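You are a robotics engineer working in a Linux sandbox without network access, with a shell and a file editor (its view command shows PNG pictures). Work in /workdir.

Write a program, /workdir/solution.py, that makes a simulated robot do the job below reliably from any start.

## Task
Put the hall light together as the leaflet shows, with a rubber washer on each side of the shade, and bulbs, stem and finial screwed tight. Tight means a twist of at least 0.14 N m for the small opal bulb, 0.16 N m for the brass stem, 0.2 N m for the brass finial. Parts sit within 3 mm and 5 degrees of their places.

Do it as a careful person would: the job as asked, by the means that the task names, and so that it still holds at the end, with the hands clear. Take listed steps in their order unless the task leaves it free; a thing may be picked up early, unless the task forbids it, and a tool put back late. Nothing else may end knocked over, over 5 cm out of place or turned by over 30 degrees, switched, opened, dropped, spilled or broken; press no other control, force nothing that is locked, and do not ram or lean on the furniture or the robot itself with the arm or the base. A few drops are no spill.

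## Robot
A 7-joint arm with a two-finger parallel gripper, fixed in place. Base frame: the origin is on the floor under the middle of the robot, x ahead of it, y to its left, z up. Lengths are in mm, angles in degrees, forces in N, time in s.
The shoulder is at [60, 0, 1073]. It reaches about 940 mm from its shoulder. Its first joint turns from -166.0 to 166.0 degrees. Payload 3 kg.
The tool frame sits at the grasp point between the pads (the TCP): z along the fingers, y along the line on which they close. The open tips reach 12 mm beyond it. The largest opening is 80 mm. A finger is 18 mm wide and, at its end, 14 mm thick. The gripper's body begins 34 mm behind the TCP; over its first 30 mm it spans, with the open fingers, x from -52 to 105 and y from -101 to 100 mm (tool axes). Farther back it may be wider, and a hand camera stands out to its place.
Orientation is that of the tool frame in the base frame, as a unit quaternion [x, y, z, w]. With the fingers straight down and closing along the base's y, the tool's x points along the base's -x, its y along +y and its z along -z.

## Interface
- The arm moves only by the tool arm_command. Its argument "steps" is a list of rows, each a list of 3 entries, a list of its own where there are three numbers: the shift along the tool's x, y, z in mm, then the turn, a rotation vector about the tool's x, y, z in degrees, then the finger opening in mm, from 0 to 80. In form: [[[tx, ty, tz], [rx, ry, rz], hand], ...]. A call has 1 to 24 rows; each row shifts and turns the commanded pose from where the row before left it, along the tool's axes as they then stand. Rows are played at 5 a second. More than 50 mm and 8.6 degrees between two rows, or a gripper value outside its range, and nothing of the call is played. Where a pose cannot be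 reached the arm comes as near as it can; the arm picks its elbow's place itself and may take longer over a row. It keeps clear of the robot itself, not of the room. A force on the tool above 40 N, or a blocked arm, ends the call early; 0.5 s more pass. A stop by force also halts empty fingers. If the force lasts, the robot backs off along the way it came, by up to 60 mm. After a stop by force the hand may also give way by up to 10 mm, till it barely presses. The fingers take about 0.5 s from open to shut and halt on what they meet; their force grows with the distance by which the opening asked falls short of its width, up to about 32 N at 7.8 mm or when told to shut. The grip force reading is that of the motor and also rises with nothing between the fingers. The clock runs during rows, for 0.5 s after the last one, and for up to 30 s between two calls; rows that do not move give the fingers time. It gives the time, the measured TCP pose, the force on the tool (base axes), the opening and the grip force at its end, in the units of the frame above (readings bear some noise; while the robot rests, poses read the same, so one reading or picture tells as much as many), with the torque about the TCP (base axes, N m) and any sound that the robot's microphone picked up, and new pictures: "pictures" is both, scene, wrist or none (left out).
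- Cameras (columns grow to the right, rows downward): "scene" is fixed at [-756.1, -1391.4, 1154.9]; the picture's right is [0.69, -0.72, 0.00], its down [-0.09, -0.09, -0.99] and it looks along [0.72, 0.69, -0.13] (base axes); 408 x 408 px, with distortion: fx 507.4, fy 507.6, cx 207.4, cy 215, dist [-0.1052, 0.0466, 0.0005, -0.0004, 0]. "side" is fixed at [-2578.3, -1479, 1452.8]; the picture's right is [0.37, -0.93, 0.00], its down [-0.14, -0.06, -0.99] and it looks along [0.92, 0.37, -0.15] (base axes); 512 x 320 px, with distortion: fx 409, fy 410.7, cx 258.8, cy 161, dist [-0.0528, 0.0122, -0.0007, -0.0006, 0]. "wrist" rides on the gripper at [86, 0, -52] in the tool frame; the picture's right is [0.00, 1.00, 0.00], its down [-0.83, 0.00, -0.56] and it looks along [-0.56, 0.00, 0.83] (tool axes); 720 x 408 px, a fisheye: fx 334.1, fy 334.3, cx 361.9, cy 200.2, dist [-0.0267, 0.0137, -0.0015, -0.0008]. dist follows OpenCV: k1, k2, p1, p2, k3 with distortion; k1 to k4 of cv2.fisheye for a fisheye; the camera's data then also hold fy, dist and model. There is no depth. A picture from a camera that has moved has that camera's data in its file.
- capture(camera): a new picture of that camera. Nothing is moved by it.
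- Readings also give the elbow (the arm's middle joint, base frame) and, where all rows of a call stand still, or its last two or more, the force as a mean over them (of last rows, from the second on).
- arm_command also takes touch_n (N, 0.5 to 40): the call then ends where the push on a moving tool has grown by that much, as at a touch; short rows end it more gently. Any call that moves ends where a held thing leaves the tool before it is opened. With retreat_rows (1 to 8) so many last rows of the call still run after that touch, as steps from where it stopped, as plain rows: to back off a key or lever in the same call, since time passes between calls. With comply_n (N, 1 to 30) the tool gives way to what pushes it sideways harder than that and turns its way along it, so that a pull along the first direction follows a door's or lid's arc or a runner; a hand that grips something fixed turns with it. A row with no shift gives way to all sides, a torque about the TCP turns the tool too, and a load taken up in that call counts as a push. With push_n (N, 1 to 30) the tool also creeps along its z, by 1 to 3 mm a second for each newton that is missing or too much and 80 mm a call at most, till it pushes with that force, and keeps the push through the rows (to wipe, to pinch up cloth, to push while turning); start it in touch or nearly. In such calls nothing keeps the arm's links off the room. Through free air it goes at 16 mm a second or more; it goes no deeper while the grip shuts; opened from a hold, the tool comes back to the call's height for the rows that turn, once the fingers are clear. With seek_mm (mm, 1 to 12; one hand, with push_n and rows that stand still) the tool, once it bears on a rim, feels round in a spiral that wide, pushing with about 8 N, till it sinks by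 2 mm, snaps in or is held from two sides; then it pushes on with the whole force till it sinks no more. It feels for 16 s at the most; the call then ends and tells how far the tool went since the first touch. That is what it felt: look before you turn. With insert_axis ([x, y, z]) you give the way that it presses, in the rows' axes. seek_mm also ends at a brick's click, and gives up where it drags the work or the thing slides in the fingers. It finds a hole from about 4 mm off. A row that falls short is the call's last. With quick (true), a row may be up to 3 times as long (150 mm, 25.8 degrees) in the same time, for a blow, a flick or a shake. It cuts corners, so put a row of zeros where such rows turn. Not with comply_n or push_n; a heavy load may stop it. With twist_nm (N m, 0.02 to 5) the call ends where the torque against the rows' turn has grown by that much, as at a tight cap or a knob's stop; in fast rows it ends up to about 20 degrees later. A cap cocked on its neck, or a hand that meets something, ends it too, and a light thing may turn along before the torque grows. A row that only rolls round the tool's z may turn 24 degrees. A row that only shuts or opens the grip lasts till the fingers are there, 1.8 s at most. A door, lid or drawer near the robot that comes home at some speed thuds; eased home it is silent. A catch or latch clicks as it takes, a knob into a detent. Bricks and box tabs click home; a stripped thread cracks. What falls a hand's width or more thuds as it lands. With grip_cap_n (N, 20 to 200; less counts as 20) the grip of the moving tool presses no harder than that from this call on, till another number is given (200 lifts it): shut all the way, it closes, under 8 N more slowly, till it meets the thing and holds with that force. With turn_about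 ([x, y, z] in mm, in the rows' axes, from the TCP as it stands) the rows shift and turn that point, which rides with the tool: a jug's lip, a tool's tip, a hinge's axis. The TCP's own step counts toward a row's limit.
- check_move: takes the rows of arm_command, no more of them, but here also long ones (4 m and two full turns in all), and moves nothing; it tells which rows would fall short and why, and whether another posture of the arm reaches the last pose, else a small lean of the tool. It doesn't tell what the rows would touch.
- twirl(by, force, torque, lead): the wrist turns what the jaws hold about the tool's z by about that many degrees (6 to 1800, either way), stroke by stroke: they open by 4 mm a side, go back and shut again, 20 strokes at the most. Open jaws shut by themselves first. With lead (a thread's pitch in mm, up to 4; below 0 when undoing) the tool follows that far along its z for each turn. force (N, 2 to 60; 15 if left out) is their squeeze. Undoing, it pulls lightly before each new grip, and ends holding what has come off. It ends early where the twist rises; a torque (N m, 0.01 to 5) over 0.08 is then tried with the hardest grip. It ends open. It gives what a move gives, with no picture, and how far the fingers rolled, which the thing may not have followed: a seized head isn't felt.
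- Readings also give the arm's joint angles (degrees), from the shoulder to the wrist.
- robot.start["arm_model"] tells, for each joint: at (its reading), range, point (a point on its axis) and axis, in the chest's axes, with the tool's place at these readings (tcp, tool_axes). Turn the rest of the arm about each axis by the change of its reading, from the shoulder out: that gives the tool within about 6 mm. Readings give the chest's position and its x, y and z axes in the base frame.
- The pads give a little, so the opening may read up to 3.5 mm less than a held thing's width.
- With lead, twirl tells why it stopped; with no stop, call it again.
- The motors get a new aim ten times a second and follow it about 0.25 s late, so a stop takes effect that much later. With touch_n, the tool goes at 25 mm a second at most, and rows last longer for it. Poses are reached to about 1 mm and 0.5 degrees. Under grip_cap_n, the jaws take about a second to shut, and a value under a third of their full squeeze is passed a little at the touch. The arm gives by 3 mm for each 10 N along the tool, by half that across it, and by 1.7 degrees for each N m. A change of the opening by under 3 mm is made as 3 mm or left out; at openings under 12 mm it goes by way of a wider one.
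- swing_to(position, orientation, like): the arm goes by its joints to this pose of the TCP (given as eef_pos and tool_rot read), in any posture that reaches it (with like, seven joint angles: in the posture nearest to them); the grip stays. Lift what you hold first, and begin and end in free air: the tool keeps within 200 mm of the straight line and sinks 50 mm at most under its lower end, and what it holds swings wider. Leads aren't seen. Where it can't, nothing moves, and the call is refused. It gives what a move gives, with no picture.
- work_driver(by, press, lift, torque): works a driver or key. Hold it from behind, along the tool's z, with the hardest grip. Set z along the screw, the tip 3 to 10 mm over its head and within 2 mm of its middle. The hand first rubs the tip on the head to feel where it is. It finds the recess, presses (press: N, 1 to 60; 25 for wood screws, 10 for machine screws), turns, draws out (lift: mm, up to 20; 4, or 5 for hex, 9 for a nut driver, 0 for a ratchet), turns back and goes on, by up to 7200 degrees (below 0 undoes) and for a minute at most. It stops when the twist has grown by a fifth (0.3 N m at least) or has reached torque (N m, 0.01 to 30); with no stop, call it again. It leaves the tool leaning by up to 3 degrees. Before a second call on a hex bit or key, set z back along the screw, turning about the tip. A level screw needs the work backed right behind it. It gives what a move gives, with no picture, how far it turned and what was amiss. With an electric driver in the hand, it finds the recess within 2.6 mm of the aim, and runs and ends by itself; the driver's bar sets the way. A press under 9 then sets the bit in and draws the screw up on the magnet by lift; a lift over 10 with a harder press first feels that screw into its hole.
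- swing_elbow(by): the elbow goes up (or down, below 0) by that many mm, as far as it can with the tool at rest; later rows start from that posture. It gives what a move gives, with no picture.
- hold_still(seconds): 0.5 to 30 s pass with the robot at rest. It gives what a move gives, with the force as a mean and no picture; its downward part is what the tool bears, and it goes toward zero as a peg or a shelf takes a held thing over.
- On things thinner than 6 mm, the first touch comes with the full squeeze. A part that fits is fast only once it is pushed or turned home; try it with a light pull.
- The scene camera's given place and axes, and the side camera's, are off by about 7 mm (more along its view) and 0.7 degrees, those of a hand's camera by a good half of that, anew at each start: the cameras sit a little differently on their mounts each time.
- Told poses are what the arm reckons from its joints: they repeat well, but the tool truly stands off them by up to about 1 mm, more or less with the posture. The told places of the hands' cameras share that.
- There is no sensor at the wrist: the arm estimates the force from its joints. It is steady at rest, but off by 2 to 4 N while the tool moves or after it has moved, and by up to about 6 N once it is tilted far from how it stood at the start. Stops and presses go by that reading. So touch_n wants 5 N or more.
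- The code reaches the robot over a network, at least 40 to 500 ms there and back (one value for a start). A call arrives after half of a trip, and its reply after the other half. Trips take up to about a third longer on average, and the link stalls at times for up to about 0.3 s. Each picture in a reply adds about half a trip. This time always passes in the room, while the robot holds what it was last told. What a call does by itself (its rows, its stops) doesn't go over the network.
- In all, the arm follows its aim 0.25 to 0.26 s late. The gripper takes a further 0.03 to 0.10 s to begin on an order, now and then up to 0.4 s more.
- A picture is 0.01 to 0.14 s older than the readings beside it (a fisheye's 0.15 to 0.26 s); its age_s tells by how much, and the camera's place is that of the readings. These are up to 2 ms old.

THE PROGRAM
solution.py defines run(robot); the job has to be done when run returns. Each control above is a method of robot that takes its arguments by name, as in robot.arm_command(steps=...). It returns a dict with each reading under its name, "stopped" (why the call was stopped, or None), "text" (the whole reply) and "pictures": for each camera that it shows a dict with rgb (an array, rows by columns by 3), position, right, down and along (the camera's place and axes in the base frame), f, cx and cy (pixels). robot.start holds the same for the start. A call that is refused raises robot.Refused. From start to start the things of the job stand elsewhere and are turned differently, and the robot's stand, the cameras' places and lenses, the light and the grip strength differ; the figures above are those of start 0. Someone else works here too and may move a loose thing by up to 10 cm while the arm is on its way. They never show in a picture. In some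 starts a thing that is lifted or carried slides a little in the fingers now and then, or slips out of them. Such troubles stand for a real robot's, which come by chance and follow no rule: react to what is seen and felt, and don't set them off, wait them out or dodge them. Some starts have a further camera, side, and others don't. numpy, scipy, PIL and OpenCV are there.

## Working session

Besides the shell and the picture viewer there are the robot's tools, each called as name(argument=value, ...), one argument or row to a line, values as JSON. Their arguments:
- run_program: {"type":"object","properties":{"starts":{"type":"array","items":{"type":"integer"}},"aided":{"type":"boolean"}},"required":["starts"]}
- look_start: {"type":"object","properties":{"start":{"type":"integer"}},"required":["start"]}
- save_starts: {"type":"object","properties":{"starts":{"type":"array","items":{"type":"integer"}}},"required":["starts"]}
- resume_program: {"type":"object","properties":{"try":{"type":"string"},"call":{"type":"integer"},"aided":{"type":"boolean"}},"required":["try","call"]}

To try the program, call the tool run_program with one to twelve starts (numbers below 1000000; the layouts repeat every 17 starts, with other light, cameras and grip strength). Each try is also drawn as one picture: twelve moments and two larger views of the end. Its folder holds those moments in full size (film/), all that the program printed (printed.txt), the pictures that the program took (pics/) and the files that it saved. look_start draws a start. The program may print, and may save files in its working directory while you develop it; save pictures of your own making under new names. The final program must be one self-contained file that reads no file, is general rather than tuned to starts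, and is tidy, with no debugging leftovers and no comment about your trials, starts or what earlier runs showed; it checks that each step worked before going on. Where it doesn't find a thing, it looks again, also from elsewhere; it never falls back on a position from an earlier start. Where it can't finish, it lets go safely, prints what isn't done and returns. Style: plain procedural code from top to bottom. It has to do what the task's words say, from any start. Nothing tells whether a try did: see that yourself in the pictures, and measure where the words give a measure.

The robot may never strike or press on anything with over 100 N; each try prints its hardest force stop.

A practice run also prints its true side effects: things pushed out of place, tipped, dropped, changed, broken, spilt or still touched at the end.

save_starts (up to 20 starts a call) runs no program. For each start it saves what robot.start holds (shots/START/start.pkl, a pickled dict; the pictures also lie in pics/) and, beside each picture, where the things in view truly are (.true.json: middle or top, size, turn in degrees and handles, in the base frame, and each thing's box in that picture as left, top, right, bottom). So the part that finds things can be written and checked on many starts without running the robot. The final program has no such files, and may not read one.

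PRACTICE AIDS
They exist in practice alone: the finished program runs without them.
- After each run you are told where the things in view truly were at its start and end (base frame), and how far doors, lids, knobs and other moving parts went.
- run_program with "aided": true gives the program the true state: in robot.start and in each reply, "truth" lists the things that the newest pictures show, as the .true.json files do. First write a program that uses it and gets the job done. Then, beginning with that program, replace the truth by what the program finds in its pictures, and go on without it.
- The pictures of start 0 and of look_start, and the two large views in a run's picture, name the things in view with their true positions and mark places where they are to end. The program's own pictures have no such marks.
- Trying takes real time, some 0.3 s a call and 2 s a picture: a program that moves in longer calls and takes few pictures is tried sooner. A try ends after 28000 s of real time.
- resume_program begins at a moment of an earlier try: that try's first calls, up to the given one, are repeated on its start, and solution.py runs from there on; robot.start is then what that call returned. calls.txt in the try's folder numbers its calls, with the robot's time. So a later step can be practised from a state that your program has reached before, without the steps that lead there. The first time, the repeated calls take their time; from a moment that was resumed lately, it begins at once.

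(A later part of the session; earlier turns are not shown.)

```bash
cd /workdir; cat src/60_plan.py devhook.py
```

```text
# ---------------------------------------------------------------- planning

MAP_CORNER, MAP_STEP = np.array([-420.0, -720.0]), 2.0
MARGINS, MARGIN_COSTS = (2, 5, 9, 16), np.array([100, 3, 1.2, 0.5])


def map_obstacles(also=()):
    """Heights of all that stands on the bench, grown sideways by each of the margins."""
    flat = level_grid(np.arange(MAP_CORNER[0], 580, MAP_STEP), np.arange(MAP_CORNER[1], 720, MAP_STEP))
    grid = job.board + flat @ job.board_axes.T
    height = floor_under(grid) - job.board[2]
    leaflet = np.minimum(1.7 * (flat[..., 0] - BOARD_SPAN[0][1]), 270)
    height = np.where((leaflet > 0) & (abs(flat[..., 1]) < 310), leaflet, height)
    for x, y, radius, top in BOARD_POSTS:
        height = np.where(np.hypot(flat[..., 0] - x, flat[..., 1] - y) < radius, top, height)
    for x, y, radius, top in PAN_POSTS:
        height = np.where(np.linalg.norm((grid - on_pan([x, y, 0]))[..., :2], axis=2) < radius, top, height)
    for kind, pose in job.loose + fitted_parts() + list(also):
        points = on_board(surface(kind, pose, 1.3).reshape(-1, 3))
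        cells = np.clip(np.round((points[:, :2] - MAP_CORNER) / MAP_STEP), 0, np.array(height.shape) - 1)
        np.maximum.at(height, tuple(cells.astype(int).T), points[:, 2])
    radius = np.linalg.norm(level_grid(*[np.arange(-8, 9) * MAP_STEP] * 2), axis=2)
    job.heights = np.dstack([cv2.dilate(height.astype(np.float32), np.uint8(radius <= margin)) for margin in MARGINS])


def box_points(box, step):
    spans = [np.linspace(low, high, int((high - low) / step) + 2) for low, high in box]
    points = np.stack(np.meshgrid(*spans), -1).reshape(-1, 3)
    return points[(points[..., None] == np.array(box)).any((1, 2))]


def hand_points(opening):
    finger = np.vstack([box_points(box, 5) for box in FINGER_BOXES]) + [0, opening / 2, 0]
    body = [box_points(box, 14 if box[2][1] > -100 else 30) for box in HAND_BOXES]
    return np.vstack([finger, finger * [1, -1, 1], *body])


def headroom(poses, points):
    """For each tool pose and each margin, the least height of these tool points over the obstacles."""
    rooms = []
    for first in range(0, len(poses), 300):
        tcp, rot = (np.array(column) for column in zip(*poses[first:first + 300]))
        local = np.float32(points) @ np.float32(job.board_axes.T @ rot).transpose(0, 2, 1)
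        local += on_board(tcp)[:, None]
        cells = np.clip((local[..., :2] - MAP_CORNER) / MAP_STEP + 0.5, 0, np.array(job.heights.shape[:2]) - 1)
        rooms.append(np.min(local[..., 2:] - job.heights[tuple(np.moveaxis(cells.astype(int), 2, 0))], axis=1))
    return np.vstack(rooms)


def awkwardness(poses, opening):
    """What speaks against coming down from above to these poses: the arm's strain and the lack of room."""
    cost = np.maximum(strain(poses), strain([(tcp + 60 * UP, rot) for tcp, rot in poses]))
    easy = np.flatnonzero(cost < 12)
    if len(easy):
        cost[easy] += (headroom([poses[i] for i in easy], hand_points(opening)) < 0.6) @ MARGIN_COSTS
    cost[cost >= 12] += 20
    return cost


def pinched(points, opening):
    """Whether any of each row of tool points lies inside the hand or the fingers."""
    x, y, z = np.moveaxis(points, -1, 0)
    boxes = HAND_BOXES + [(a, np.add(b, opening / 2 + 2.5), c) for a, b, c in FINGER_BOXES]
    return np.any([(a[0] < x) & (x < a[1]) & (b[0] < abs(y)) & (abs(y) < b[1]) & (c[0] < z) & (z < c[1])
                   for a, b, c in boxes], axis=(0, 2))


def grasps(kind, pose, grip):
    """Tool poses that take the part in this grip, with what each costs by itself."""
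    axis, centre = pose[1], pose[0] + grip["height"] * pose[1]
    banks = (0,) if axis[2] > 0.9 else (-20, -10, 0, 10, 20)
    yaw, pitch, bank = (a.ravel() for a in np.meshgrid(np.arange(0, 360, 10.0), np.arange(-45, 51, 5.0), banks))
    rot = tool_axes(np.zeros(3), yaw) @ turn(np.outer(pitch, [0, 1, 0])) @ turn(np.outer(bank, [1, 0, 0]))
    skew = 90 - angle_between(rot[..., 1], axis)
    rot = turn(unit(np.cross(axis, rot[..., 1])) * np.clip(skew, -5, 5)[:, None]) @ rot
    skew = np.maximum(np.abs(skew) - 5, 0)
    cost = 0.05 * skew + 0.05 * np.abs(bank) + (pitch / 45) ** 2
    keep = skew <= (grip["skew"] if axis[2] < 0.9 else 0)
    rot, cost = rot[keep], cost[keep]
    solid = np.float32(surface(kind, pose, 10 if kind == "shade" else 4).reshape(-1, 3) - centre) @ np.float32(rot)
    poses, costs = [], []
    for rank, depth in enumerate(grip["depths"]):
        keep = ~pinched(solid + np.float32(depth * UP), grip["gape"] if grip["skew"] else grip["width"])
        poses += [(centre - depth * axes[:, 2], axes) for axes in rot[keep]]
        costs += list(0.4 * rank + cost[keep])
    return poses, np.array(costs)


def attitudes(local, slope, step=10):
    """Tool axes, all the way round the vertical, that give the held part's axis this slope."""
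    axis = FINGERS_DOWN @ local[1]
    tip = turn_onto(axis, heading(azimuth_of(axis), slope))
    return turn(np.outer(np.arange(0, 360, step), UP)) @ tip @ FINGERS_DOWN


def tilt_of(rot):
    return angle_between(rot[:, 2], -UP)


def laying_slopes(kind):
    """The slopes at which a part may be let go, with their costs. A finial topples onto its foot."""
    return {90: 0, 70: 0.4, 55: 1, 45: 2.5, -21: 9} if kind == "finial" else {PARTS[kind]["rests"][0]: 0}


def plan_seating(step, local, gape):
    """The best tool axes with which to bring the held part to its place, and their cost."""
    foot = placed(step, max(step["mouth"] - 8, step["stand"]))[0]
    poses = [(foot - rot @ local[0], rot) for rot in attitudes(local, 90)]
    cost = awkwardness(poses, gape) + (tilt_of(poses[0][1]) / 50) ** 3
    cost = cost + 0.1 * np.minimum(np.roll(cost, 1) + np.roll(cost, -1), 10)
    return poses[cost.argmin()][1], cost.min()


def plan_grasp(step, pose):
    """The tool pose and the grip for picking a part up, and whether it can go to its place like that."""
    kind, options = step["kind"], []
    for rank, grip in enumerate(GRIPS[kind]):
        hands, costs = grasps(kind, pose, grip)
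        if hands and rank * 1.5 < min((option[0] for option in options), default=99) + 2:
            costs += awkwardness(hands, grip["gape"]) + rank * 1.5
            for tcp, rot in job.failed:
                costs += [2 * (np.linalg.norm(tcp - hand[0]) < 30 and np.trace(rot.T @ hand[1]) > 2.8) for hand in hands]
            options += [(cost, hand, grip) for cost, hand in zip(costs, hands) if cost < 20]
    if not options:
        raise RuntimeError(f"there is no way to grip the {kind} where it is")
    best, plan, seating = np.inf, None, {}
    for cost, hand, grip in sorted(options, key=lambda option: option[0]):
        if cost > best:
            break
        local = in_tool(hand, pose)
        key = (grip["height"], grip["fits"], *np.round(local[1] * 14))
        if key not in seating:
            laying = min(extra + (tilt_of(attitudes(local, slope, 360)[0]) / 30) ** 2
                         for slope, extra in laying_slopes(kind).items())
            seating[key] = (plan_seating(step, local, grip["gape"])[1] if grip["fits"] else np.inf, laying + 6)
        if cost + min(seating[key]) < best:
            best, plan = cost + min(seating[key]), (hand, grip, seating[key][0] <= seating[key][1])
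    return plan


def plan_laying(kind, local, gape):
    """A tool pose that lays the held part on a free spot, from where it is easy to take again."""
    spots = level_grid(np.arange(-160, 101, 26), np.arange(-360, 361, 30)).reshape(-1, 3)
    spots = job.board + spots @ job.board_axes.T
    solid = surface(kind, local, 10).reshape(-1, 3)
    hands, retakes, costs = [], [], []
    for slope, extra in laying_slopes(kind).items():
        for rot in attitudes(local, slope, 20):
            axis = rot @ local[1]
            offset = resting(kind, np.zeros(3), axis)[0] - rot @ local[0]
            poses = [(spot + offset, rot) for spot in spots]
            outline_of = (spots + offset)[:, None] + 1.2 * solid @ rot.T
            free = np.all(floor_under(outline_of) == job.board[2], axis=1) & (headroom(poses, solid)[:, -1] > -1)
            for tcp in (spots + offset)[free]:
                middle = middle_of(kind, in_room((tcp, rot), local))
                lying = frame(heading(azimuth_of(-axis), -52), -axis * [1, 1, 0])
                hands.append((tcp + 4 * UP, rot))
                retakes.append((middle + 7 * UP, upright(middle, 45) if slope >= 45 else lying))
                costs.append(extra + np.linalg.norm(middle - job.tcp) / 600 + abs(on_board(middle)[0] + 60) / 200)
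    if not hands:
        raise RuntimeError(f"there is no free spot for the {kind}")
    costs = costs + awkwardness(hands, gape) + np.minimum(awkwardness(retakes, GRIPS[kind][0]["gape"]), 12)
    tcp, rot = hands[costs.argmin()]
    return tcp - 4 * UP, rot


def plan_views(target, count):
    """Tool poses that show a spot from near by and from different sides."""
    poses = [watching(target, upright(target, roll) @ turn([0, pitch, 0]), height)
             for roll in range(-60, 171, 23) for pitch in (-15, 0, 20, 35) for height in (70, 100, 140, 190)]
    sights = np.array([tcp + rot @ CAMERA_AT - target for tcp, rot in poses])
    cost = strain(poses) + np.maximum(20 - headroom(poses, hand_points(80))[:, -1], 0)
    cost += np.linalg.norm(sights, axis=1) / 80 + [tilt_of(rot) / 60 for _, rot in poses]
    cost += [Rotation.from_matrix(job.rot.T @ rot).magnitude() / 8 for _, rot in poses]
    chosen = []
    for _ in range(count):
        chosen.append(cost.argmin())
        cost += 4 * ramp(angle_between(sights, sights[chosen[-1]]), 50, 10)
    return [poses[i] for i in chosen]


def plan_route(goal):
    """The lowest way to the goal that goes up, over everything in between, and down again."""
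    points = np.vstack([hand_points(job.opening), hand_points(max(job.opening, job.hand))])
    if job.held:
        points = np.vstack([points, surface(job.held.kind, job.held.local, 8).reshape(-1, 3)])
    best, route = np.inf, None
    for lift in range(30, 351, 20):
        ends = [(np.append(tcp[:2], max(tcp[2], job.board[2] + lift)), rot) for tcp, rot in (job.aim, goal)]
        level = tool_axes(np.zeros(3), np.mean([lean_and_yaw(*end)[1] for end in ends]))
        for extra, way in enumerate((ends, [ends[0], ((ends[0][0] + ends[1][0]) / 2, level), ends[1]])):
            path = path_through(way, 10, 4)
            short = np.maximum(14 - headroom(path, points)[:-1, -1], 0).max(initial=0)
            cost = short + 0.5 * extra + lift / 100 + 0.3 * strain(path).max()
            if cost < best:
                best, route = cost, way
        if best < lift / 100 + 0.2:
            break
    return route + [goal]


# ---- development hooks
import pickle as _pk, types as _ty, time as _tm, traceback as _tb, builtins as _bi
np.set_printoptions(suppress=True,precision=1,linewidth=200)
_D=dict(n=0,pic=0,last={},truth=[],t0=_tm.time())
_SKIP=('time_s','eef_pos','tool_rot','wrist_force','ft_torque','opening','grasp_force','joint angles','elbow','chest position','chest axes','pictures','mean force',"joints allow a turn about the tool's z of")
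def _log(*a):
    with open('log.txt','a') as f: _bi.print(*a,file=f)
def print(*a):
    _log('>>>',*a)
    if not str(a[0]).endswith(': done') or 'finial' in a[0]: _bi.print('#%d'%_D['n'],*a)
def _state():
    return {k:v for k,v in vars(job).items() if k not in ('robot','heights','reply')}
def _wrap(robot):
    print=_log
    def mk(name):
        def f(**kw):
            _D['n']+=1
            try: r=getattr(robot,name)(**kw)
            except robot.Refused as e:
                print('#%d REFUSED'%_D['n'],name,e); raise
            o={k:(len(v) if k=='steps' else v) for k,v in kw.items() if k not in('position','orientation','like')}
            extra=[l[:110] for l in r['text'].split('\n') if l.split(':')[0] not in _SKIP]
            if 'eef_pos' in r and name!='capture':
                _D['r']=r
                R=Rotation.from_quat(r['tool_rot']).as_matrix()
                print('#%d %.0fs'%(_D['n'],r['time_s']),name[:5],*o.values(),'h',kw['steps'][-1][2] if 'steps' in kw else '',r['eef_pos'],'tilt %.0f'%angle_between(R[:,2],-UP),'F',r['wrist_force'],'op',r['opening'],'J',[round(j) for j in r['joint angles']],extra or '')
            elif name!='capture': print('#%d'%_D['n'],name,extra)
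            if r.get('pictures') and 'wrist' in r['pictures']:
                p=dict(r['pictures']['wrist']); q=_D['r']; p.update(tcp=np.array(q['eef_pos']),R=Rotation.from_quat(q['tool_rot']).as_matrix(),opening=q['opening'],truth=r.get('truth'),mount=job.mount.copy(),state=_state())
                _pk.dump(p,open('p%03d.pkl'%_D['n'],'wb'))
                ch=[]; _D['truth']=r.get('truth') or []
                for t in _D['truth']:
                    if 'yaw' not in t or t['name'].split()[-1] not in PARTS: continue
                    k=(t['name'],tuple(t['centre']),t['tilt'])
                    if k not in _D['last']: ch.append('%s %s y%d t%d'%(t['name'].split()[-1],[int(c) for c in t['centre']],t['yaw'],t['tilt']))
                    _D['last'][k]=1
                print('#%d picture'%_D['n'],'; '.join(ch))
            return r
        return f
    _D['r']=robot.start
    return _ty.SimpleNamespace(start=robot.start,Refused=robot.Refused,**{n:mk(n) for n in ('arm_command','capture','check_move','twirl','swing_to','swing_elbow','hold_still')})
def _vs(kind,pose):
    c=pose[0]+pose[1]*PARTS[kind]['profile'][-1][1]/2
    ts=[t for t in _D['truth'] if t['name'].endswith(kind) and 'tilt' in t]
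    s='%s %s t%.0f'%(kind,c,angle_between(pose[1],UP))
    if ts:
        t=min(ts,key=lambda t:np.linalg.norm(t['centre']-c)); s+=' ERR %s t%.0f'%(c-t['centre'],angle_between(pose[1],UP)-t['tilt'])
    return s
def _spy(name,show):
    g=globals(); f=g[name]
    def w(*a,**k):
        r=f(*a,**k)
        try: _log('   ',name,show(r,*a,**k))
        except Exception as e: _log('   ',name,'LOGFAIL',repr(e))
        return r
    g[name]=w
_spy('fit_pan',lambda r,*a,**k:'%s yaw %.1f q %.2f'%(r[0],r[1],r[3]))
_spy('find_parts',lambda r,kind,views,n,guess=None:'; '.join(_vs(kind,p) for p in r))
_spy('plan_grasp',lambda r,step,pose:'%s tilt %.0f grip %s fits %s'%(r[0][0],tilt_of(r[0][1]),(r[1]['height'],r[1]['gape']),r[2]))
_spy('fit_held',lambda r,view,local,reaches:'mid %s ax %s q %.2f'%(middle_of(job.held.kind,r[0]),r[0][1]*57.3,r[1]))
_spy('follow_held',lambda r,view:'local mid %s ax %s '%(middle_of(job.held.kind,job.held.local),job.held.local[1]*57.3)+_vs(job.held.kind,in_room(hand_now(),job.held.local)))
_spy('pick',lambda r,step:'local mid %s ax %s '%(middle_of(job.held.kind,job.held.local),job.held.local[1]*57.3)+_vs(job.held.kind,in_room(hand_now(),job.held.local)))
_spy('lower',lambda r,gap,force:'%s %s'%(r,'foot %s'%(in_room(hand_now(),job.held.local)[0]-job.pan) if job.held else ''))
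_fp=fit_part
def fit_part(*a,**k):
    r=_fp(*a,**k); _D['fit']=r; return r
_spy('seen_at',lambda r,step,views,h:'%s q %.2f ev %.2f %s'%(r and round(r,1),_D['fit'][1],evidence(step['kind'],_D['fit'][0],views),_vs(step['kind'],_D['fit'][0])))
_fs=fit_step
def fit_step(step):
    _log('=== step',step['name'],'at call',_D['n'],'real %.0f'%(_tm.time()-_D['t0']))
    _pk.dump(_state(),open('state%d.pkl'%len(job.fitted),'wb'))
    _fs(step)
ATTEMPTS=4
_run=run
def run(robot):
    try: _run(_wrap(robot))
    except Exception:
        _log(_tb.format_exc()); raise
    _log('END real %.0f'%(_tm.time()-_D['t0']))
```

```bash
cd /workdir; cat src/70_work.py; cat dev.py t15.py lg.sh
```

```text
# ---------------------------------------------------------------- taking a part

FURTHER_STATIONS = ((-150, 330, 60), (-120, 0, -30), (-200, -330, -30), (60, 250, 150), (30, -150, 150))


def survey(needed):
    """Find all the parts that are still loose, looking from further places if the needed kind is missing."""
    map_obstacles()
    views = overview()
    for last in (False, True):
        job.loose = []
        for view in views:
            view["free"] = view["clear"]
        explain(views, [("pan", (job.pan, UP))] + fitted_parts())
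        for kind in GRIPS:
            wanted = sum(step["kind"] == kind for step in STEPS[len(job.fitted):])
            job.loose += [(kind, pose) for pose in find_parts(kind, views, wanted)] if wanted else []
        if last or any(kind == needed for kind, _ in job.loose):
            break
        views += overview(FURTHER_STATIONS)


def close_views(target):
    job.hand = 80.0
    return [look_from(pose) for pose in plan_views(target, 2)]


def levelled(kind, pose):
    """A flat-footed part that looks nearly upright stands upright."""
    if kind not in ("bulb", "stem") and angle_between(pose[1], UP) < 7:
        return middle_of(kind, pose) - PARTS[kind]["middle"] * UP, UP
    return pose


def locate(kind):
    """Take a loose part of this kind off the list and look at it from near by: its pose and the pictures."""
    for again in (False, True):
        if again:
            survey(kind)
        places = [middle_of(*thing) for thing in job.loose]
        failures = [sum(np.linalg.norm(tcp - place) < 60 for tcp, _ in job.failed) for place in places]
        for thing in [job.loose[i] for i in np.argsort(failures, kind="stable") if job.loose[i][0] == kind]:
            map_obstacles()
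            views = close_views(middle_of(*thing))
            job.loose = [other for other in job.loose if other is not thing]
            explain(views, fitted_parts() + job.loose)
            found = find_parts(kind, views, 1, thing[1])
            if found:
                return levelled(kind, found[0]), views
    raise RuntimeError(f"the {kind} is nowhere to be seen")


def lower(gap, force):
    """Move by the gap, first sideways, then gently down. Returns True at a touch."""
    tcp, rot = job.aim
    return not move((tcp + gap * [1, 1, 0], rot), (tcp + gap, rot), mm=3, touch_n=force)


def hand_now():
    return job.tcp, job.rot


def fit_held(view, local, reaches):
    """The held part's pose in the tool frame, and how well it fits. One picture doesn't tell its distance."""
    pose = in_room(hand_now(), local)
    gripped = pose[0] + job.held.grip["height"] * pose[1]
    slack = frame(gripped - view["eye"], job.rot[:, 1]) * [0.1, 3, 0.02]
    pose, quality = fit_part(job.held.kind, pose, [view], slack, 3, reaches, 0.4)
    return in_tool(hand_now(), pose), quality


def pick(step):
    """Take the step's part. Returns whether it can go to its place in that grip."""
    kind = step["kind"]
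    pose, views = locate(kind)
    map_obstacles()
    job.failed.append((middle_of(kind, pose), np.zeros((3, 3))))
    hand, grip, fits = plan_grasp(step, pose)
    job.failed[-1] = hand
    map_obstacles([(kind, pose)])
    job.hand = grip["gape"]
    view = look_from((hand[0] + 45 * UP, hand[1]))
    closer, _ = fit_part(kind, pose, views + [view], lean=5, reaches=(5, 3, 2.5, 2))
    if evidence(kind, closer, [view]) < 0.25 or fit_part(kind, closer, [view], np.eye(3), 1, (3, 2))[1] < 0.25:
        raise RuntimeError(f"the {kind} is no longer where it was")
    closer = levelled(kind, closer)
    goal = hand[0] + closer[0] - pose[0] + grip["height"] * (closer[1] - pose[1])
    lower(goal - job.tcp, 8)
    if job.tcp[2] > goal[2] + 3:
        raise RuntimeError(f"the hand met something on its way down to the {kind}")
    fingers(0)
    if job.opening < grip["width"] - 5 or (grip["fits"] and job.opening > grip["width"] + 2):
        raise RuntimeError(f"the fingers did not close on the {kind} as they should")
    job.failed.pop()
    foot, axis = in_tool(hand_now(), closer)
    centre = (foot + grip["height"] * axis) * [1, 0, 1]
    axis = axis if grip["skew"] else unit(axis * [1, 0, 1])
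    job.held = SimpleNamespace(kind=kind, grip=grip, local=(centre - grip["height"] * axis, axis))
    job.held.seen = fit_held(look(), job.held.local, (8, 5, 3, 2, 2))[0]
    map_obstacles()
    return fits


def holding():
    return job.held is not None and job.opening > job.held.grip["width"] - 8


def follow_held(view):
    """Allow for how far the held part has slid in the fingers since it was last seen."""
    held, height = job.held, job.held.grip["height"]
    if not holding():
        raise RuntimeError(f"the {held.kind} has slipped out of the fingers")
    fits = [fit_held(view, held.seen, reaches) for reaches in ((5, 3, 2, 2), (24, 16, 10, 6, 4, 2, 2))]
    seen, quality = fits[1] if fits[1][1] > fits[0][1] + 0.05 else fits[0]
    slide, tip = seen[0] - held.seen[0] + height * (seen[1] - held.seen[1]), (seen[1] - held.seen[1]) * [1, 0, 1]
    if quality > 0.35 and (np.linalg.norm(slide) > 1.2 or np.linalg.norm(tip) > np.radians(4)):
        axis = unit(held.local[1] + tip)
        held.local, held.seen = (held.local[0] + slide + height * (held.local[1] - axis), axis), seen


def let_go():
    gape = max(job.held.grip["gape"], job.opening + 8) if job.held else job.opening + 8
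    job.held = None
    fingers(gape)
    shift(45 * UP, mm=15)


def lay_down():
    """Put the held part on a free spot of the board."""
    kind = job.held.kind
    map_obstacles()
    tcp, rot = plan_laying(kind, job.held.local, job.held.grip["gape"])
    travel((tcp + 20 * UP, rot))
    lower(tcp - 4 * UP - job.tcp, 6)
    pose = in_room(hand_now(), job.held.local)
    if pose[1][2] > 0.6:
        pose = np.append(pose[0][:2], job.board[2]), UP
    let_go()
    job.loose.insert(0, (kind, pose))


def fetch(step):
    """Get the step's part into the hand, laying it down for a better grip where that is needed."""
    for _ in range(3):
        if pick(step):
            return
        lay_down()
    raise RuntimeError(f"no grip on the {step['kind']} is good for fitting it")


# ---------------------------------------------------------------- fitting a part

# Sideways offsets to try, in this order, until a part sinks into place.
OFFSETS = np.vstack([np.zeros((2, 3)), 1.8 * heading(np.arange(6) * 60), 3.6 * heading(np.arange(10) * 36)])


def seat(step):
    """Bring the held part over its place, lower it until it stands there, and let it go."""
    held = job.held
    hole = SHADE_HOLE if held.kind == "shade" else 0

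    def gap_to(height):
        foot, axis = in_room(hand_now(), held.local)
        return placed(step, height + hole)[0] - foot - hole * axis

    rot, _ = plan_seating(step, held.local, held.grip["gape"])
    view = look_from((placed(step, STEM_TOP + 14 if hole else step["mouth"] + 18)[0] - rot @ held.local[0], rot))
    follow_held(view)
    if not track_pan([view], len(job.fitted), 1.5):
        raise RuntimeError("the pan is no longer where it was")
    for offset in OFFSETS:
        axis = job.rot @ held.local[1]
        if angle_between(axis, UP) > 2:
            move((job.aim[0], turn_onto(axis, UP) @ job.aim[1]), degrees=2, touch_n=8)
        touched = lower(gap_to(step["mouth"] + 3) + offset, 6) or lower(gap_to(step["stand"] - 4) + offset, 6)
        if touched and holding() and gap_to(step["stand"])[2] > (-9 if held.kind in ("washer", "disc") else -3):
            job.turned = 0.0
            return let_go()
        shift((max(gap_to(step["mouth"])[2], 0) + 6) * UP, mm=5, rest=2)
        follow_held(look())
    raise RuntimeError(f"the {step['name']} does not go into its place")


def seen_at(step, views, height):
    """The height of the step's part if the pictures show it over its seat, else None."""
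    kind, expected = step["kind"], placed(step, height)
    pose, quality = fit_part(kind, expected, views, np.diag([2, 2, 6]), 3, (14, 9, 6, 4, 2, 2), 0.4)
    aside = np.linalg.norm((middle_of(kind, pose) - middle_of(kind, expected))[:2])
    if quality > 0.42 and aside < 8 and evidence(kind, pose, views) > 0.25:
        return pose[0][2] - job.pan[2]
    return None


def inspect(step):
    """Look at the step's place from two sides. Returns the height of its part there, or None."""
    for again in (False, True):
        if again:
            find_pan_again()
        map_obstacles([(step["kind"], placed(step, step["stand"]))])
        views = close_views(middle_of(step["kind"], placed(step, step["seat"][2])))
        height = seen_at(step, views, step["seat"][2])
        if height is not None:
            for view in views:
                view["things"].append((step["kind"], placed(step, height)))
        if track_pan(views, len(job.fitted) + (height is not None), 10):
            return height
    raise RuntimeError("the pan can't be made out")


def twirl(by, torque, lead):
    """Turn what is between the fingers. Returns whether the torque was reached."""
    read(job.robot.twirl(by=by, force=15, torque=torque, lead=lead), stopped=True)
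    job.hand = round(job.opening)
    job.turned += np.sign(by) * abs(job.reply["fingers rolled"])
    return "torque asked" in job.reply["text"]


def screw(step):
    """Take the standing part from above and turn it until it is tight."""
    kind, (pitch, torque, hold) = step["kind"], step["thread"]
    needed = (step["stand"] - step["seat"][2]) / pitch * 360
    height = np.interp(job.turned, [0, needed], [step["stand"], step["seat"][2]])
    tcp = placed(step, height + hold)[0]
    rolls = np.arange(0, 151, 15)
    hands = [(tcp, upright(tcp, roll)) for roll in rolls]
    map_obstacles()
    rot = hands[np.argmin(awkwardness(hands, GRIPS[kind][0]["gape"]) + abs(rolls - 90) / 60)][1]
    map_obstacles([(kind, placed(step, height))])
    job.hand = GRIPS[kind][0]["gape"] + 6
    if seen_at(step, [look_from((tcp + 50 * UP, rot))], height) is None and inspect(step) is None:
        raise RuntimeError(f"the {step['name']} did not stay in its place")
    job.hand = GRIPS[kind][0]["gape"] + 6
    if np.linalg.norm(job.tcp - tcp - 50 * UP) > 8:
        tcp = placed(step, height + hold)[0]
        travel((tcp + 50 * UP, rot))
    lower(tcp - job.tcp, 8)
    if job.tcp[2] > tcp[2] + 3:
        raise RuntimeError(f"the hand met something on its way down to the {step['name']}")
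    for _ in range(6):
        tight = twirl(np.clip(1.35 * needed - job.turned, 360, 1080), torque, pitch)
        if tight or job.turned > 1.6 * needed:
            break
    if tight and job.turned < 0.65 * needed:
        twirl(-job.turned - 120, 2 * torque, -pitch)
        job.turned = 0.0
        raise RuntimeError(f"the {step['name']} ran tight too early")
    if not tight:
        raise RuntimeError(f"the {step['name']} turns without getting tight")
    shift(60 * UP, mm=15)
    raise_elbow()


def recover():
    """After a mishap, empty the hand and get it clear."""
    if holding():
        lay_down()
    else:
        let_go()
    raise_elbow()


def fit_step(step):
    """Do one step of the leaflet, with several tries."""
    for attempt in range(ATTEMPTS):
        try:
            if attempt:
                recover()
            if not attempt or inspect(step) is None:
                if attempt:
                    survey(step["kind"])
                fetch(step)
                seat(step)
            if step["thread"]:
                screw(step)
            if inspect(step) is None and not step["thread"]:
                raise RuntimeError(f"the {step['name']} does not sit in its place")
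            return
        except (RuntimeError, job.robot.Refused) as trouble:
            print(f"{step['name']}: {trouble}")
    raise RuntimeError(f"the {step['name']} could not be fitted")


def run(robot):
    job.robot = robot
    read(robot.start)
    try:
        find_pan()
        survey(STEPS[0]["kind"])
        for step in STEPS:
            fit_step(step)
            job.fitted.append(step)
            print(f"{step['name']}: done")
    except (RuntimeError, robot.Refused) as trouble:
        print(f"Stopped: {trouble}. Not done: {', '.join(step['name'] for step in STEPS[len(job.fitted):])}.")
        try:
            recover()
        except (RuntimeError, robot.Refused):
            lower(-300 * UP, 6)
            let_go()
    shift(60 * UP)
import glob,pickle,sys,time
exec(''.join(open(f).read() for f in sorted(glob.glob('/workdir/src/[1-8]*.py'))))
np.set_printoptions(suppress=True,precision=2,linewidth=170)
def loadv(f,opening=None):
    p=pickle.load(open(f,'rb')); v=make_view(p,p['tcp'],p['R'],p.get('opening',80) if opening is None else opening); v['name']=f; v['truth']=p.get('truth'); return v
def draw(v,items,scale=2,crop=None):
    im=cv2.resize(v['rgb'].clip(0,255).astype(np.uint8),None,fx=scale,fy=scale,interpolation=cv2.INTER_CUBIC)
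    m=cv2.resize(v['clear'],None,fx=scale,fy=scale).astype(np.uint8); im[cv2.morphologyEx(m,cv2.MORPH_GRADIENT,np.ones((2,2)))>0]=(0,255,255)
    allp=[]
    for it in items:
        P=outline(it[0],it[1],v)[0] if isinstance(it[0],str) else it
        uv=(project(v,P)+.5)*scale-.5; allp.append(uv)
        for u in uv: cv2.circle(im,(int(round(u[0])),int(round(u[1]))),1,(255,0,0),-1)
    if crop:
        c=np.vstack(allp); c=((c.min(0)+c.max(0))/2).astype(int); im=cv2.getRectSubPix(im,crop,(float(c[0]),float(c[1])))
    return im
def save(ims,cols,out='/workdir/v/a.png'):
    h=max(i.shape[0] for i in ims); w=max(i.shape[1] for i in ims); M=np.zeros(((len(ims)+cols-1)//cols*h,cols*w,3),np.uint8)
    for k,i in enumerate(ims): M[k//cols*h:k//cols*h+i.shape[0],k%cols*w:k%cols*w+i.shape[1]]=i
    cv2.imwrite(out,M[:,:,::-1])
from types import SimpleNamespace as NS
def layout(s,n=5):
    d=glob.glob('/workdir/runs/0[12][90]_start%d'%s)[-1]; d=[x for x in glob.glob('/workdir/runs/*_start%d'%s) if x.split('/')[-1][:3] in('019','020')][0]
    c=pickle.load(open(d+'/cal.pkl','rb')); job.mount=c['mount']; job.pan=job.board=c['pan']; job.pan_yaw=c['yaw']; job.board_axes=turn(c['yaw']*UP)
    job.robot=NS(start=pickle.load(open('/workdir/shots/%d/start.pkl'%s,'rb')))
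    return [loadv(f) for f in sorted(glob.glob(d+'/p*.pkl'))[-n:]]
def loads(f):
    """load a picture together with the job's state at that time"""
    p=pickle.load(open(f,'rb')); vars(job).update(p['state']); job.tcp,job.rot,job.opening=p['tcp'],p['R'],p['opening']
    return loadv(f)
def tru(v,kind): return [(t['centre'],t['tilt']) for t in v['truth'] if t['name'].endswith(kind)]
from dev import *
import re
for d in sys.argv[1:]:
    L=open('runs/%s/log.txt'%d).read().split('\n'); pics=[]
    for l in L:
        m=re.match(r'#(\d+) picture',l)
        if m: pics.append(int(m[1]))
        if l.startswith('    seen_at'):
            v=loads('runs/%s/p%03d.pkl'%(d,pics[-1])); two=v['rgb'] is not None and job.opening>78
            vs=[v]+([loads('runs/%s/p%03d.pkl'%(d,pics[-2]))] if two else [])
            i=len(job.fitted); out=[]
            for j in (i,i+1):
                if j>7 or (j>i and not two): continue
                st=STEPS[j]; k=st['kind']; h=st['seat'][2] if two else st['stand']
                if j>i:
                    for w in vs: w['things'].append((STEPS[i]['kind'],placed(STEPS[i],STEPS[i]['seat'][2])))
                e=placed(st,h)
                for ae in (0,0.4):
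                    p,q=fit_part(k,e,vs,np.diag([2,2,6]),3,(14,9,6,4,2,2),ae)
                    out.append('%s q%.2f ev%.2f %s'%(k if ae==0 else '',q,evidence(k,p,vs),(middle_of(k,p)-middle_of(k,e)).round(0)))
                out.append('|')
            print(pics[-1],*out)
            if pics[-1]>370 and d.startswith('022'): break
# usage: lg.sh rundir from to : condensed log
awk -v a=$2 -v b=$3 '/^#[0-9]+ /{n=substr($1,2)+0} n>=a && n<=b' runs/$1/log.txt | sed -e "s/: the force on the tool changed by as much as was asked.*/ TOUCH/" -e 's/arm_c //' | cut -c1-${4:-200}
```

```bash
cd /workdir; ls runs | tail -20; ls runs/023_start3 | head -20; cat runs/023_start3/printed.txt; grep -n "=== step" runs/023_start3/log.txt
```

```text
019_start5
019_start6
019_start7
019_start8
020_start10
020_start11
020_start12
020_start13
020_start14
020_start15
020_start16
020_start9
021_start4
022_start4
023_start0
023_start13
023_start2
023_start3
023_start5
023_start7
calls.txt
film
film.png
log.txt
p002.pkl
p004.pkl
p006.pkl
p008.pkl
p010.pkl
p012.pkl
p014.pkl
p016.pkl
p018.pkl
p020.pkl
p022.pkl
p024.pkl
p026.pkl
p028.pkl
p030.pkl
p032.pkl
#194 shade: the arm was stopped on its way (stopped in row 5: the held thing left the tool; the commanded pose is now the measured one)
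#223 upper washer: the upper washer does not sit in its place
#257 upper washer: the washer is nowhere to be seen
#291 upper washer: the washer is nowhere to be seen
#325 upper washer: the washer is nowhere to be seen
#325 Stopped: the upper washer could not be fitted. Not done: upper washer, trim disc, finial.
35:=== step left bulb at call 26 real 47
76:=== step right bulb at call 50 real 200
130:=== step stem at call 82 real 366
285:=== step lower washer at call 164 real 637
320:=== step shade at call 184 real 684
352:=== step upper washer at call 204 real 724
```

View /workdir/start0/pics/000_wrist.png

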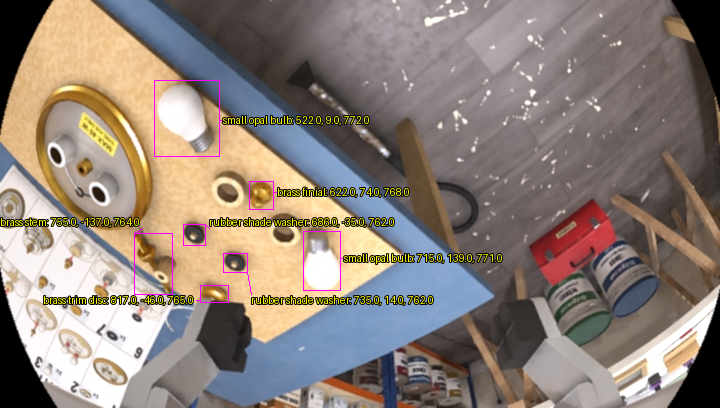

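```bash
cd /workdir; sh lg.sh 023_start3 184 206 230; echo; sh lg.sh 023_start3 82 164 170 | grep -v "picture" | head -120
```

```text
#184 picture 
    seen_at 118.6 q 0.88 ev 0.65 washer [589.6 220.2 872.6] t3 ERR [-0.4  0.2  0.6] t3
    fit_pan [589.7 220.1 752. ] yaw 360.2 q 0.53
>>> lower washer: done
=== step shade at call 184 real 684
#185 657s 13 h 80.0 [533.4, -99.1, 906.4] tilt 0 F [0.0, -0.2, -1.4] op 80.0 J [1, 5, -12, 140, 2, 35, -149] 
#186 picture 
#187 662s 20 h 80.0 [504.8, -93.5, 906.4] tilt 0 F [0.1, 0.2, 0.1] op 80.0 J [3, 1, -15, 146, 0, 33, -33] 
#188 picture 
    find_parts shade [520.4 -87.6 811. ] t1 ERR [-0.6 -0.6 -0. ] t1
    plan_grasp [520.4 -87.6 871. ] tilt 0 grip (112, 66) fits True
#189 666s 7 h 66.0 [520.6, -87.7, 916.2] tilt 0 F [-0.5, 0.6, -0.9] op 65.9 J [4, 1, -15, 143, 0, 36, -11] 
#190 picture 
#191 671s 17 8 h 66.0 [520.4, -87.6, 870.9] tilt 0 F [0.5, 0.0, -0.7] op 65.9 J [9, 8, -19, 144, 5, 29, -15] 
    lower False 
#192 673s 2 h 0.0 [519.9, -86.9, 870.9] tilt 0 F [-1.5, 0.5, 1.0] op 50.0 J [9, 8, -19, 144, 5, 29, -15] 
#193 picture 
    fit_held mid [-0.9 -0.  63.8] ax [  1.5   0.3 -57.3] q 0.89
    pick local mid [-0.8  0.  63.9] ax [  0.2   0.  -57.3] shade [520.5 -86.9 811. ] t0 ERR [-0.5  0.1 -0. ] t0
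#194 677s 16 h 0.0 [520.0, -87.8, 1038.6] tilt 0 F [-0.3, 0.3, 0.2] op 0.0 J [8, -12, -18, 136, -4, 55, -7] ['heard: thud', 'stopped in row 5: the held thing left the tool; the commanded pose is now the measured one']
>>> shade: the arm was stopped on its way (stopped in row 5: the held thing left the tool; the commanded pose is now the measured one)
#195 679s 2 h 66.0 [520.4, -87.5, 1038.7] tilt 0 F [0.6, 0.2, -0.7] op 65.9 J [8, -12, -18, 136, -4, 55, -7] 
#196 680s 3 h 66.0 [520.3, -88.0, 1083.5] tilt 0 F [0.4, 0.6, -1.5] op 65.9 J [8, -15, -18, 132, -5, 62, -7] 
#197 684s 13 h 80.0 [573.3, 218.3, 915.0] tilt 0 F [0.2, 0.8, -0.7] op 80.0 J [23, 14, 0, 125, 0, 41, 14] 
#198 picture shade [522, -87, 811] y-158 t0
#199 690s 20 h 80.0 [600.2, 205.8, 915.5] tilt 0 F [-0.4, -0.2, -2.0] op 80.0 J [7, 17, 14, 121, -6, 42, -98] 
#200 picture 
    seen_at 8.0 q 0.46 ev 0.51 shade [589.9 218.7 818.9] t5 ERR [ 67.9 305.7   7.9] t5
    fit_pan [589.5 220.1 752. ] yaw 360.2 q 0.88
#201 693s 5 h 80.0 [599.3, 205.4, 915.4] tilt 0 F [-0.3, 0.2, -1.2] op 80.0 J [7, 17, 14, 121, -6, 42, -98] 
#202 picture 
#203 698s 20 h 80.0 [573.4, 217.5, 915.6] tilt 0 F [0.3, -0.3, -1.1] op 80.0 J [22, 14, 1, 125, -1, 40, 15] 
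#204 picture 
    seen_at 9.8 q 0.45 ev 0.51 shade [589.7 220.4 820.5] t6 ERR [ 67.7 307.4   9.5] t6
    fit_pan [589.4 220.1 752. ] yaw 360.2 q 0.89
>>> shade: done
=== step upper washer at call 204 real 724
#205 703s 13 h 80.0 [562.8, 480.5, 832.4] tilt 0 F [0.2, -0.2, -0.6] op 80.0 J [40, 43, 4, 92, -4, 45, 39] 
#206 picture 

    seen_at 13.9 q 0.70 ev 0.53 bulb [588.6 173.7 805.8] t3 ERR [-0.4 -1.3  1.8] t3
    fit_pan [589.3 219.1 752. ] yaw 360.2 q 0.79
>>> right bulb: done
=== step stem at call 82 real 366
#83 350s 10 h 80.0 [612.8, 378.1, 838.1] tilt 0 F [0.3, -0.8, -0.3] op 80.0 J [30, 38, 5, 99, -4, 43, -52] 
#85 355s 20 h 80.0 [610.3, 373.2, 837.9] tilt 0 F [1.1, -0.4, -1.5] op 80.0 J [11, 41, 26, 100, -24, 45, -156] 
    find_parts stem [644.3 371.5 764.4] t84 ERR [ 0.3 -0.5  0.4] t-0
    plan_grasp [613.5 376.9 776.3] tilt 20 grip (102, 41) fits False
#87 364s 24 h 41.0 [612.7, 376.0, 824.3] tilt 17 F [0.6, -0.2, -1.3] op 41.0 J [46, 45, -11, 89, -6, 57, 7] 
#88 366s 8 h 41.0 [613.4, 376.9, 821.6] tilt 20 F [1.4, 0.9, -1.8] op 41.0 J [52, 48, -18, 86, -2, 61, 42] 
#90 371s 17 8 h 41.0 [614.5, 378.0, 775.9] tilt 20 F [-0.8, 1.5, 0.0] op 40.9 J [53, 53, -19, 84, 0, 58, 42] 
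    lower False 
#91 373s 2 h 0.0 [614.2, 377.3, 775.5] tilt 20 F [0.6, 2.2, -0.2] op 28.9 J [52, 53, -19, 84, 0, 57, 42] 
    fit_held mid [ 1.1 -0.   9. ] ax [56.9  0.2 -7.1] q 0.72
    pick local mid [0.6 0.  8.3] ax [56.8 -0.  -7.4] stem [644.3 372.1 764.2] t84 ERR [0.3 0.1 0.2] t-0
#93 380s 24 h 0.0 [533.0, 519.7, 840.4] tilt 1 F [1.3, 1.0, -2.0] op 28.9 J [32, 45, 19, 89, -16, 49, -103] 
#94 382s 4 h 0.0 [533.3, 519.8, 794.9] tilt 1 F [1.5, 0.2, -2.3] op 28.9 J [32, 50, 18, 87, -18, 46, -103] 
#95 385s 9 6 h 0.0 [534.0, 519.7, 776.4] tilt 1 F [-0.2, 0.2, 0.1] op 28.9 J [33, 52, 18, 86, -18, 45, -103] ['stopped in row 9 TOUCH
    lower True foot [-150.3  335.     5.2]
#96 386s 2 h 41.0 [534.0, 519.7, 776.4] tilt 1 F [0.5, 0.8, -0.6] op 40.9 J [33, 52, 18, 86, -18, 45, -103] 
#97 388s 3 h 41.0 [533.9, 519.8, 821.6] tilt 1 F [-0.1, 0.2, -0.3] op 40.9 J [32, 48, 19, 88, -17, 48, -103] 
#98 390s 6 h 80.0 [531.4, 521.5, 837.6] tilt 0 F [0.4, 0.3, -1.4] op 79.8 J [34, 45, 17, 89, -16, 48, -92] 
#100 396s 20 h 80.0 [537.3, 521.6, 838.1] tilt 0 F [1.1, 0.2, -1.2] op 79.8 J [51, 44, -4, 88, 4, 48, 11] 
    find_parts stem [503.2 525.8 763.5] t84 ERR [-0.8 -0.2 -0.5] t0
    plan_grasp [533.8 513.5 768.8] tilt 45 grip (102, 41) fits True
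#102 402s 14 h 41.0 [534.2, 513.2, 813.7] tilt 45 F [2.0, -0.2, -0.5] op 40.9 J [35, 63, 5, 61, 34, 84, 47] 
#104 407s 16 8 h 41.0 [533.4, 514.0, 768.9] tilt 45 F [1.5, -0.9, -1.6] op 40.9 J [35, 68, 5, 57, 34, 82, 46] 
    lower False 
#105 409s 2 h 0.0 [533.5, 513.9, 769.1] tilt 45 F [2.3, -1.0, -1.8] op 28.5 J [35, 68, 5, 57, 34, 82, 46] 
    fit_held mid [-0.4 -0.1  2.8] ax [-36.2   0.2 -44.4] q 0.95
    pick local mid [-0.5  0.   2.7] ax [-36.3   0.  -44.4] stem [503.5 526.1 763.7] t84 ERR [-0.5  0.1 -0.3] t0
#107 416s 24 h 0.0 [589.7, 217.2, 929.2] tilt 39 F [0.5, 0.4, -0.3] op 28.5 J [2, 17, 12, 122, 49, 50, -121] 
#108 417s 3 h 0.0 [589.5, 217.0, 895.2] tilt 39 F [1.6, -0.1, -0.7] op 28.5 J [2, 21, 13, 122, 50, 48, -125] 
    fit_held mid [-1.  -0.1  1.8] ax [-34.4  -0.7 -45.8] q 0.71
    fit_held mid [ 1.1 -0.1  5.2] ax [-34.4  -0.7 -45.8] q 0.80
    follow_held local mid [1.1 0.1 5.2] ax [-34.5   0.  -45.7] stem [588.8 220.7 859.6] t2 ERR [-0.2  0.7  0.6] t1
    fit_pan [588.7 219.2 752. ] yaw 360.2 q 0.92
#110 419s 2 8 h 0.0 [589.6, 217.4, 896.0] tilt 37 F [0.4, 0.6, -1.3] op 28.5 J [3, 20, 12, 122, 48, 46, -123] 
#111 421s 6 6 h 0.0 [589.5, 216.8, 883.4] tilt 37 F [0.4, 0.2, -1.1] op 28.5 J [3, 22, 12, 122, 49, 46, -124] 
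    lower False foot [ 0.3 -0.1 24.6]
#112 423s 6 6 h 0.0 [589.1, 216.8, 880.9] tilt 37 F [0.9, -1.0, -0.3] op 28.5 J [3, 22, 12, 122, 49, 45, -124] ['stopped in row 4 TOUCH
    lower True foot [-0.3 -0.3 22.1]
#113 425s 4 h 0.0 [588.7, 217.3, 887.2] tilt 37 F [1.6, 0.1, -1.1] op 28.5 J [3, 21, 12, 122, 49, 46, -124] 
    fit_held mid [1.2 0.  5.4] ax [-34.   -0.7 -46.1] q 0.86
    fit_held mid [1.3 0.  5.4] ax [-34.1  -0.7 -46.1] q 0.87
    follow_held local mid [1.1 0.1 5.2] ax [-34.5   0.  -45.7] stem [588.2 219.5 851.4] t0 ERR [0.2 1.5 0.4] t-1
#115 427s 3 6 h 0.0 [589.3, 216.3, 883.1] tilt 37 F [0.6, 0.1, -1.2] op 28.5 J [3, 22, 12, 122, 49, 46, -124] 
    lower False foot [ 0.  -0.6 24.3]
#116 429s 6 6 h 0.0 [589.7, 217.2, 881.0] tilt 37 F [1.2, 0.1, -0.5] op 28.5 J [3, 22, 13, 122, 49, 45, -124] ['stopped in row 4 TOUCH
    lower True foot [ 0.3  0.1 22.2]
#117 431s 4 h 0.0 [589.3, 217.8, 886.9] tilt 37 F [1.4, 0.4, -1.3] op 28.5 J [3, 22, 13, 122, 48, 46, -123] 
    fit_held mid [ 1.3 -0.   5.5] ax [-34.9  -0.4 -45.5] q 0.96
    fit_held mid [ 1.3 -0.   5.5] ax [-34.9  -0.4 -45.5] q 0.96
    follow_held local mid [1.1 0.1 5.2] ax [-34.5   0.  -45.7] stem [588.8 220.  851.1] t0 ERR [-0.2  2.   0.1] t-2
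#119 433s 3 6 h 0.0 [591.6, 216.2, 883.7] tilt 37 F [1.0, 0.3, -1.3] op 28.5 J [2, 22, 12, 122, 48, 46, -124] 
    lower False foot [ 2.3 -0.7 24.9]
#120 435s 6 6 h 0.0 [591.1, 217.1, 881.0] tilt 37 F [-0.1, -0.5, 1.3] op 28.5 J [2, 22, 13, 122, 49, 45, -124] ['stopped in row 4 TOUCH
    lower True foot [ 1.7  0.  22.2]
#121 437s 4 h 0.0 [590.4, 217.1, 886.3] tilt 37 F [1.2, -0.5, -0.3] op 28.5 J [2, 22, 13, 122, 48, 46, -123] 
    fit_held mid [ 1.  -0.   5.1] ax [-34.   -0.6 -46.2] q 0.91
    fit_held mid [ 1.1 -0.   5.2] ax [-34.7  -0.6 -45.6] q 0.93
    follow_held local mid [1.1 0.1 5.2] ax [-34.5   0.  -45.7] stem [589.9 219.3 850.5] t0 ERR [-0.1  1.3  0.5] t-2
#123 439s 2 6 h 0.0 [590.6, 218.4, 884.3] tilt 37 F [0.5, 0.0, -1.7] op 28.5 J [2, 22, 13, 122, 48, 45, -123] 
    lower False foot [ 1.3  1.5 25.5]
#124 441s 7 6 h 0.0 [590.8, 218.4, 880.9] tilt 37 F [0.4, -0.1, -0.1] op 28.5 J [2, 22, 13, 122, 49, 45, -124] ['stopped in row 5 TOUCH
    lower True foot [ 1.4  1.3 22.1]
#125 442s 4 h 0.0 [590.0, 218.9, 886.6] tilt 37 F [1.1, -0.7, -1.6] op 28.5 J [2, 22, 13, 122, 48, 46, -123] 
    fit_held mid [1.  0.  5.1] ax [-34.2  -0.9 -46. ] q 0.86
    fit_held mid [1.1 0.  5.2] ax [-34.7  -0.9 -45.6] q 0.88
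    follow_held local mid [1.1 0.1 5.2] ax [-34.5   0.  -45.7] stem [589.5 221.2 850.8] t0 ERR [ 0.5  1.2 -0.2] t-2
#127 444s 2 6 h 0.0 [588.4, 218.1, 883.9] tilt 37 F [-0.4, 0.2, -0.4] op 28.5 J [2, 22, 13, 122, 49, 45, -124] 
    lower False foot [-1.   1.3 25.1]
#128 446s 7 6 h 0.0 [588.9, 218.2, 881.0] tilt 37 F [0.7, -0.6, 0.7] op 28.5 J [2, 22, 13, 122, 49, 45, -124] ['stopped in row 5 TOUCH
    lower True foot [-0.5  1.1 22.2]
#129 448s 4 h 0.0 [588.4, 218.4, 886.4] tilt 37 F [1.1, 0.1, -0.6] op 28.5 J [2, 22, 13, 122, 48, 46, -123] 
    fit_held mid [ 0.9 -0.   4.9] ax [-34.6  -0.6 -45.7] q 0.96
    fit_held mid [ 0.9 -0.   4.9] ax [-34.6  -0.6 -45.7] q 0.95
    follow_held local mid [1.1 0.1 5.2] ax [-34.5   0.  -45.7] stem [587.9 220.6 850.6] t0 ERR [-0.1  1.6 -0.4] t-2
#131 450s 2 6 h 0.0 [587.8, 216.4, 883.6] tilt 37 F [1.1, 0.1, -1.3] op 28.5 J [2, 22, 13, 122, 49, 45, -124] 
    lower False foot [-1.5 -0.5 24.8]
#132 452s 6 6 h 0.0 [587.7, 217.1, 880.9] tilt 37 F [1.3, 0.0, 0.3] op 28.5 J [2, 22, 13, 122, 49, 45, -124] ['stopped in row 5 TOUCH
    lower True foot [-1.7  0.  22.1]
#133 453s 4 h 0.0 [587.2, 217.5, 887.1] tilt 37 F [0.6, 1.1, -1.1] op 28.5 J [2, 21, 13, 122, 48, 46, -123] 
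    fit_held mid [1. 0. 5.] ax [-34.2  -0.7 -46. ] q 0.88
    fit_held mid [1. 0. 5.] ax [-34.2  -0.7 -46. ] q 0.88
    follow_held local mid [1.1 0.1 5.2] ax [-34.5   0.  -45.7] stem [586.7 219.7 851.3] t0 ERR [-0.3  1.7  0.3] t-2
#135 456s 3 6 h 0.0 [588.6, 215.1, 883.7] tilt 37 F [1.4, -0.3, -0.4] op 28.5 J [2, 22, 13, 122, 48, 45, -124] 
    lower False foot [-0.7 -1.8 24.9]
#136 457s 6 6 h 0.0 [588.2, 215.1, 880.8] tilt 37 F [0.9, -0.5, 1.3] op 28.5 J [2, 22, 13, 122, 49, 45, -124] ['stopped in row 4 TOUCH
    lower True foot [-1.2 -2.  22. ]
#137 459s 4 h 0.0 [587.8, 215.7, 886.9] tilt 37 F [0.5, -0.6, -0.3] op 28.5 J [2, 21, 13, 122, 48, 46, -124] 
    fit_held mid [1.  0.  5.1] ax [-34.2  -0.7 -46. ] q 0.92
    fit_held mid [1.  0.  5.1] ax [-34.2  -0.7 -46. ] q 0.91
    follow_held local mid [1.1 0.1 5.2] ax [-34.5   0.  -45.7] stem [587.3 217.9 851.1] t0 ERR [0.3 1.9 0.1] t-2
#139 461s 3 6 h 0.0 [590.2, 215.1, 883.4] tilt 37 F [0.9, 0.3, -0.7] op 28.5 J [2, 22, 13, 122, 48, 45, -124] 
    lower False foot [ 0.9 -1.9 24.6]
#140 463s 6 6 h 0.0 [590.9, 215.9, 880.8] tilt 37 F [0.8, 0.0, 0.7] op 28.5 J [2, 22, 13, 122, 48, 45, -124] ['stopped in row 5 TOUCH
    lower True foot [ 1.5 -1.2 22. ]
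#141 465s 4 h 0.0 [590.3, 215.2, 886.7] tilt 37 F [1.5, -0.5, -1.2] op 28.5 J [2, 22, 13, 122, 48, 46, -123] 
    fit_held mid [1.  0.  5.1] ax [-34.2  -1.  -46. ] q 0.88
    fit_held mid [1.  0.  5.1] ax [-34.2  -1.  -46. ] q 0.88
    follow_held local mid [1.1 0.1 5.2] ax [-34.5   0.  -45.7] stem [589.8 217.4 850.9] t0 ERR [-0.2  1.4 -0.1] t-2
#143 467s 3 6 h 0.0 [593.7, 217.1, 884.0] tilt 37 F [0.6, 0.0, -1.0] op 28.5 J [2, 22, 13, 121, 48, 46, -123] 
    lower False foot [ 4.4  0.2 25.2]
#144 469s 7 6 h 0.0 [592.5, 217.1, 880.7] tilt 37 F [1.3, -1.1, 0.3] op 28.5 J [2, 23, 13, 121, 48, 45, -124] ['stopped in row 4 TOUCH
    lower True foot [ 3.1  0.  21.9]
#145 471s 4 h 0.0 [592.0, 217.3, 886.3] tilt 37 F [0.6, -0.8, -1.1] op 28.5 J [2, 22, 13, 121, 48, 46, -123] 
    fit_held mid [ 0.6 -0.1  4.5] ax [-34.5  -0.5 -45.8] q 0.99
    fit_held mid [ 0.6 -0.1  4.5] ax [-34.5  -0.5 -45.8] q 0.99
    follow_held local mid [1.1 0.1 5.2] ax [-34.5   0.  -45.7] stem [591.5 219.5 850.5] t0 ERR [-0.5  1.5 -0.5] t-2
#147 473s 2 6 h 0.0 [593.0, 218.6, 884.8] tilt 37 F [0.9, -0.2, -0.6] op 28.5 J [2, 22, 13, 121, 48, 45, -123] 
    lower False foot [ 3.7  1.7 26. ]
#148 475s 7 6 h 0.0 [592.0, 218.9, 880.7] tilt 37 F [0.4, -0.5, 1.1] op 28.5 J [2, 23, 14, 121, 48, 45, -123] ['stopped in row 5 TOUCH
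    lower True foot [ 2.6  1.8 21.9]
#149 476s 4 h 0.0 [592.0, 219.4, 886.5] tilt 37 F [0.2, -1.1, -1.7] op 28.5 J [2, 22, 14, 121, 48, 45, -123] 
    fit_held mid [1. 0. 5.] ax [-34.1  -1.2 -46. ] q 0.87
    fit_held mid [1. 0. 5.] ax [-34.3  -1.2 -45.9] q 0.87
    follow_held local mid [1.1 0.1 5.2] ax [-34.5   0.  -45.7] stem [591.5 221.6 850.7] t0 ERR [0.5 1.6 0.7] t-2
#151 478s 2 6 h 0.0 [590.0, 220.3, 884.2] tilt 37 F [0.4, 0.1, -1.4] op 28.5 J [2, 22, 14, 122, 48, 45, -123] 
    lower False foot [ 0.7  3.4 25.4]
```

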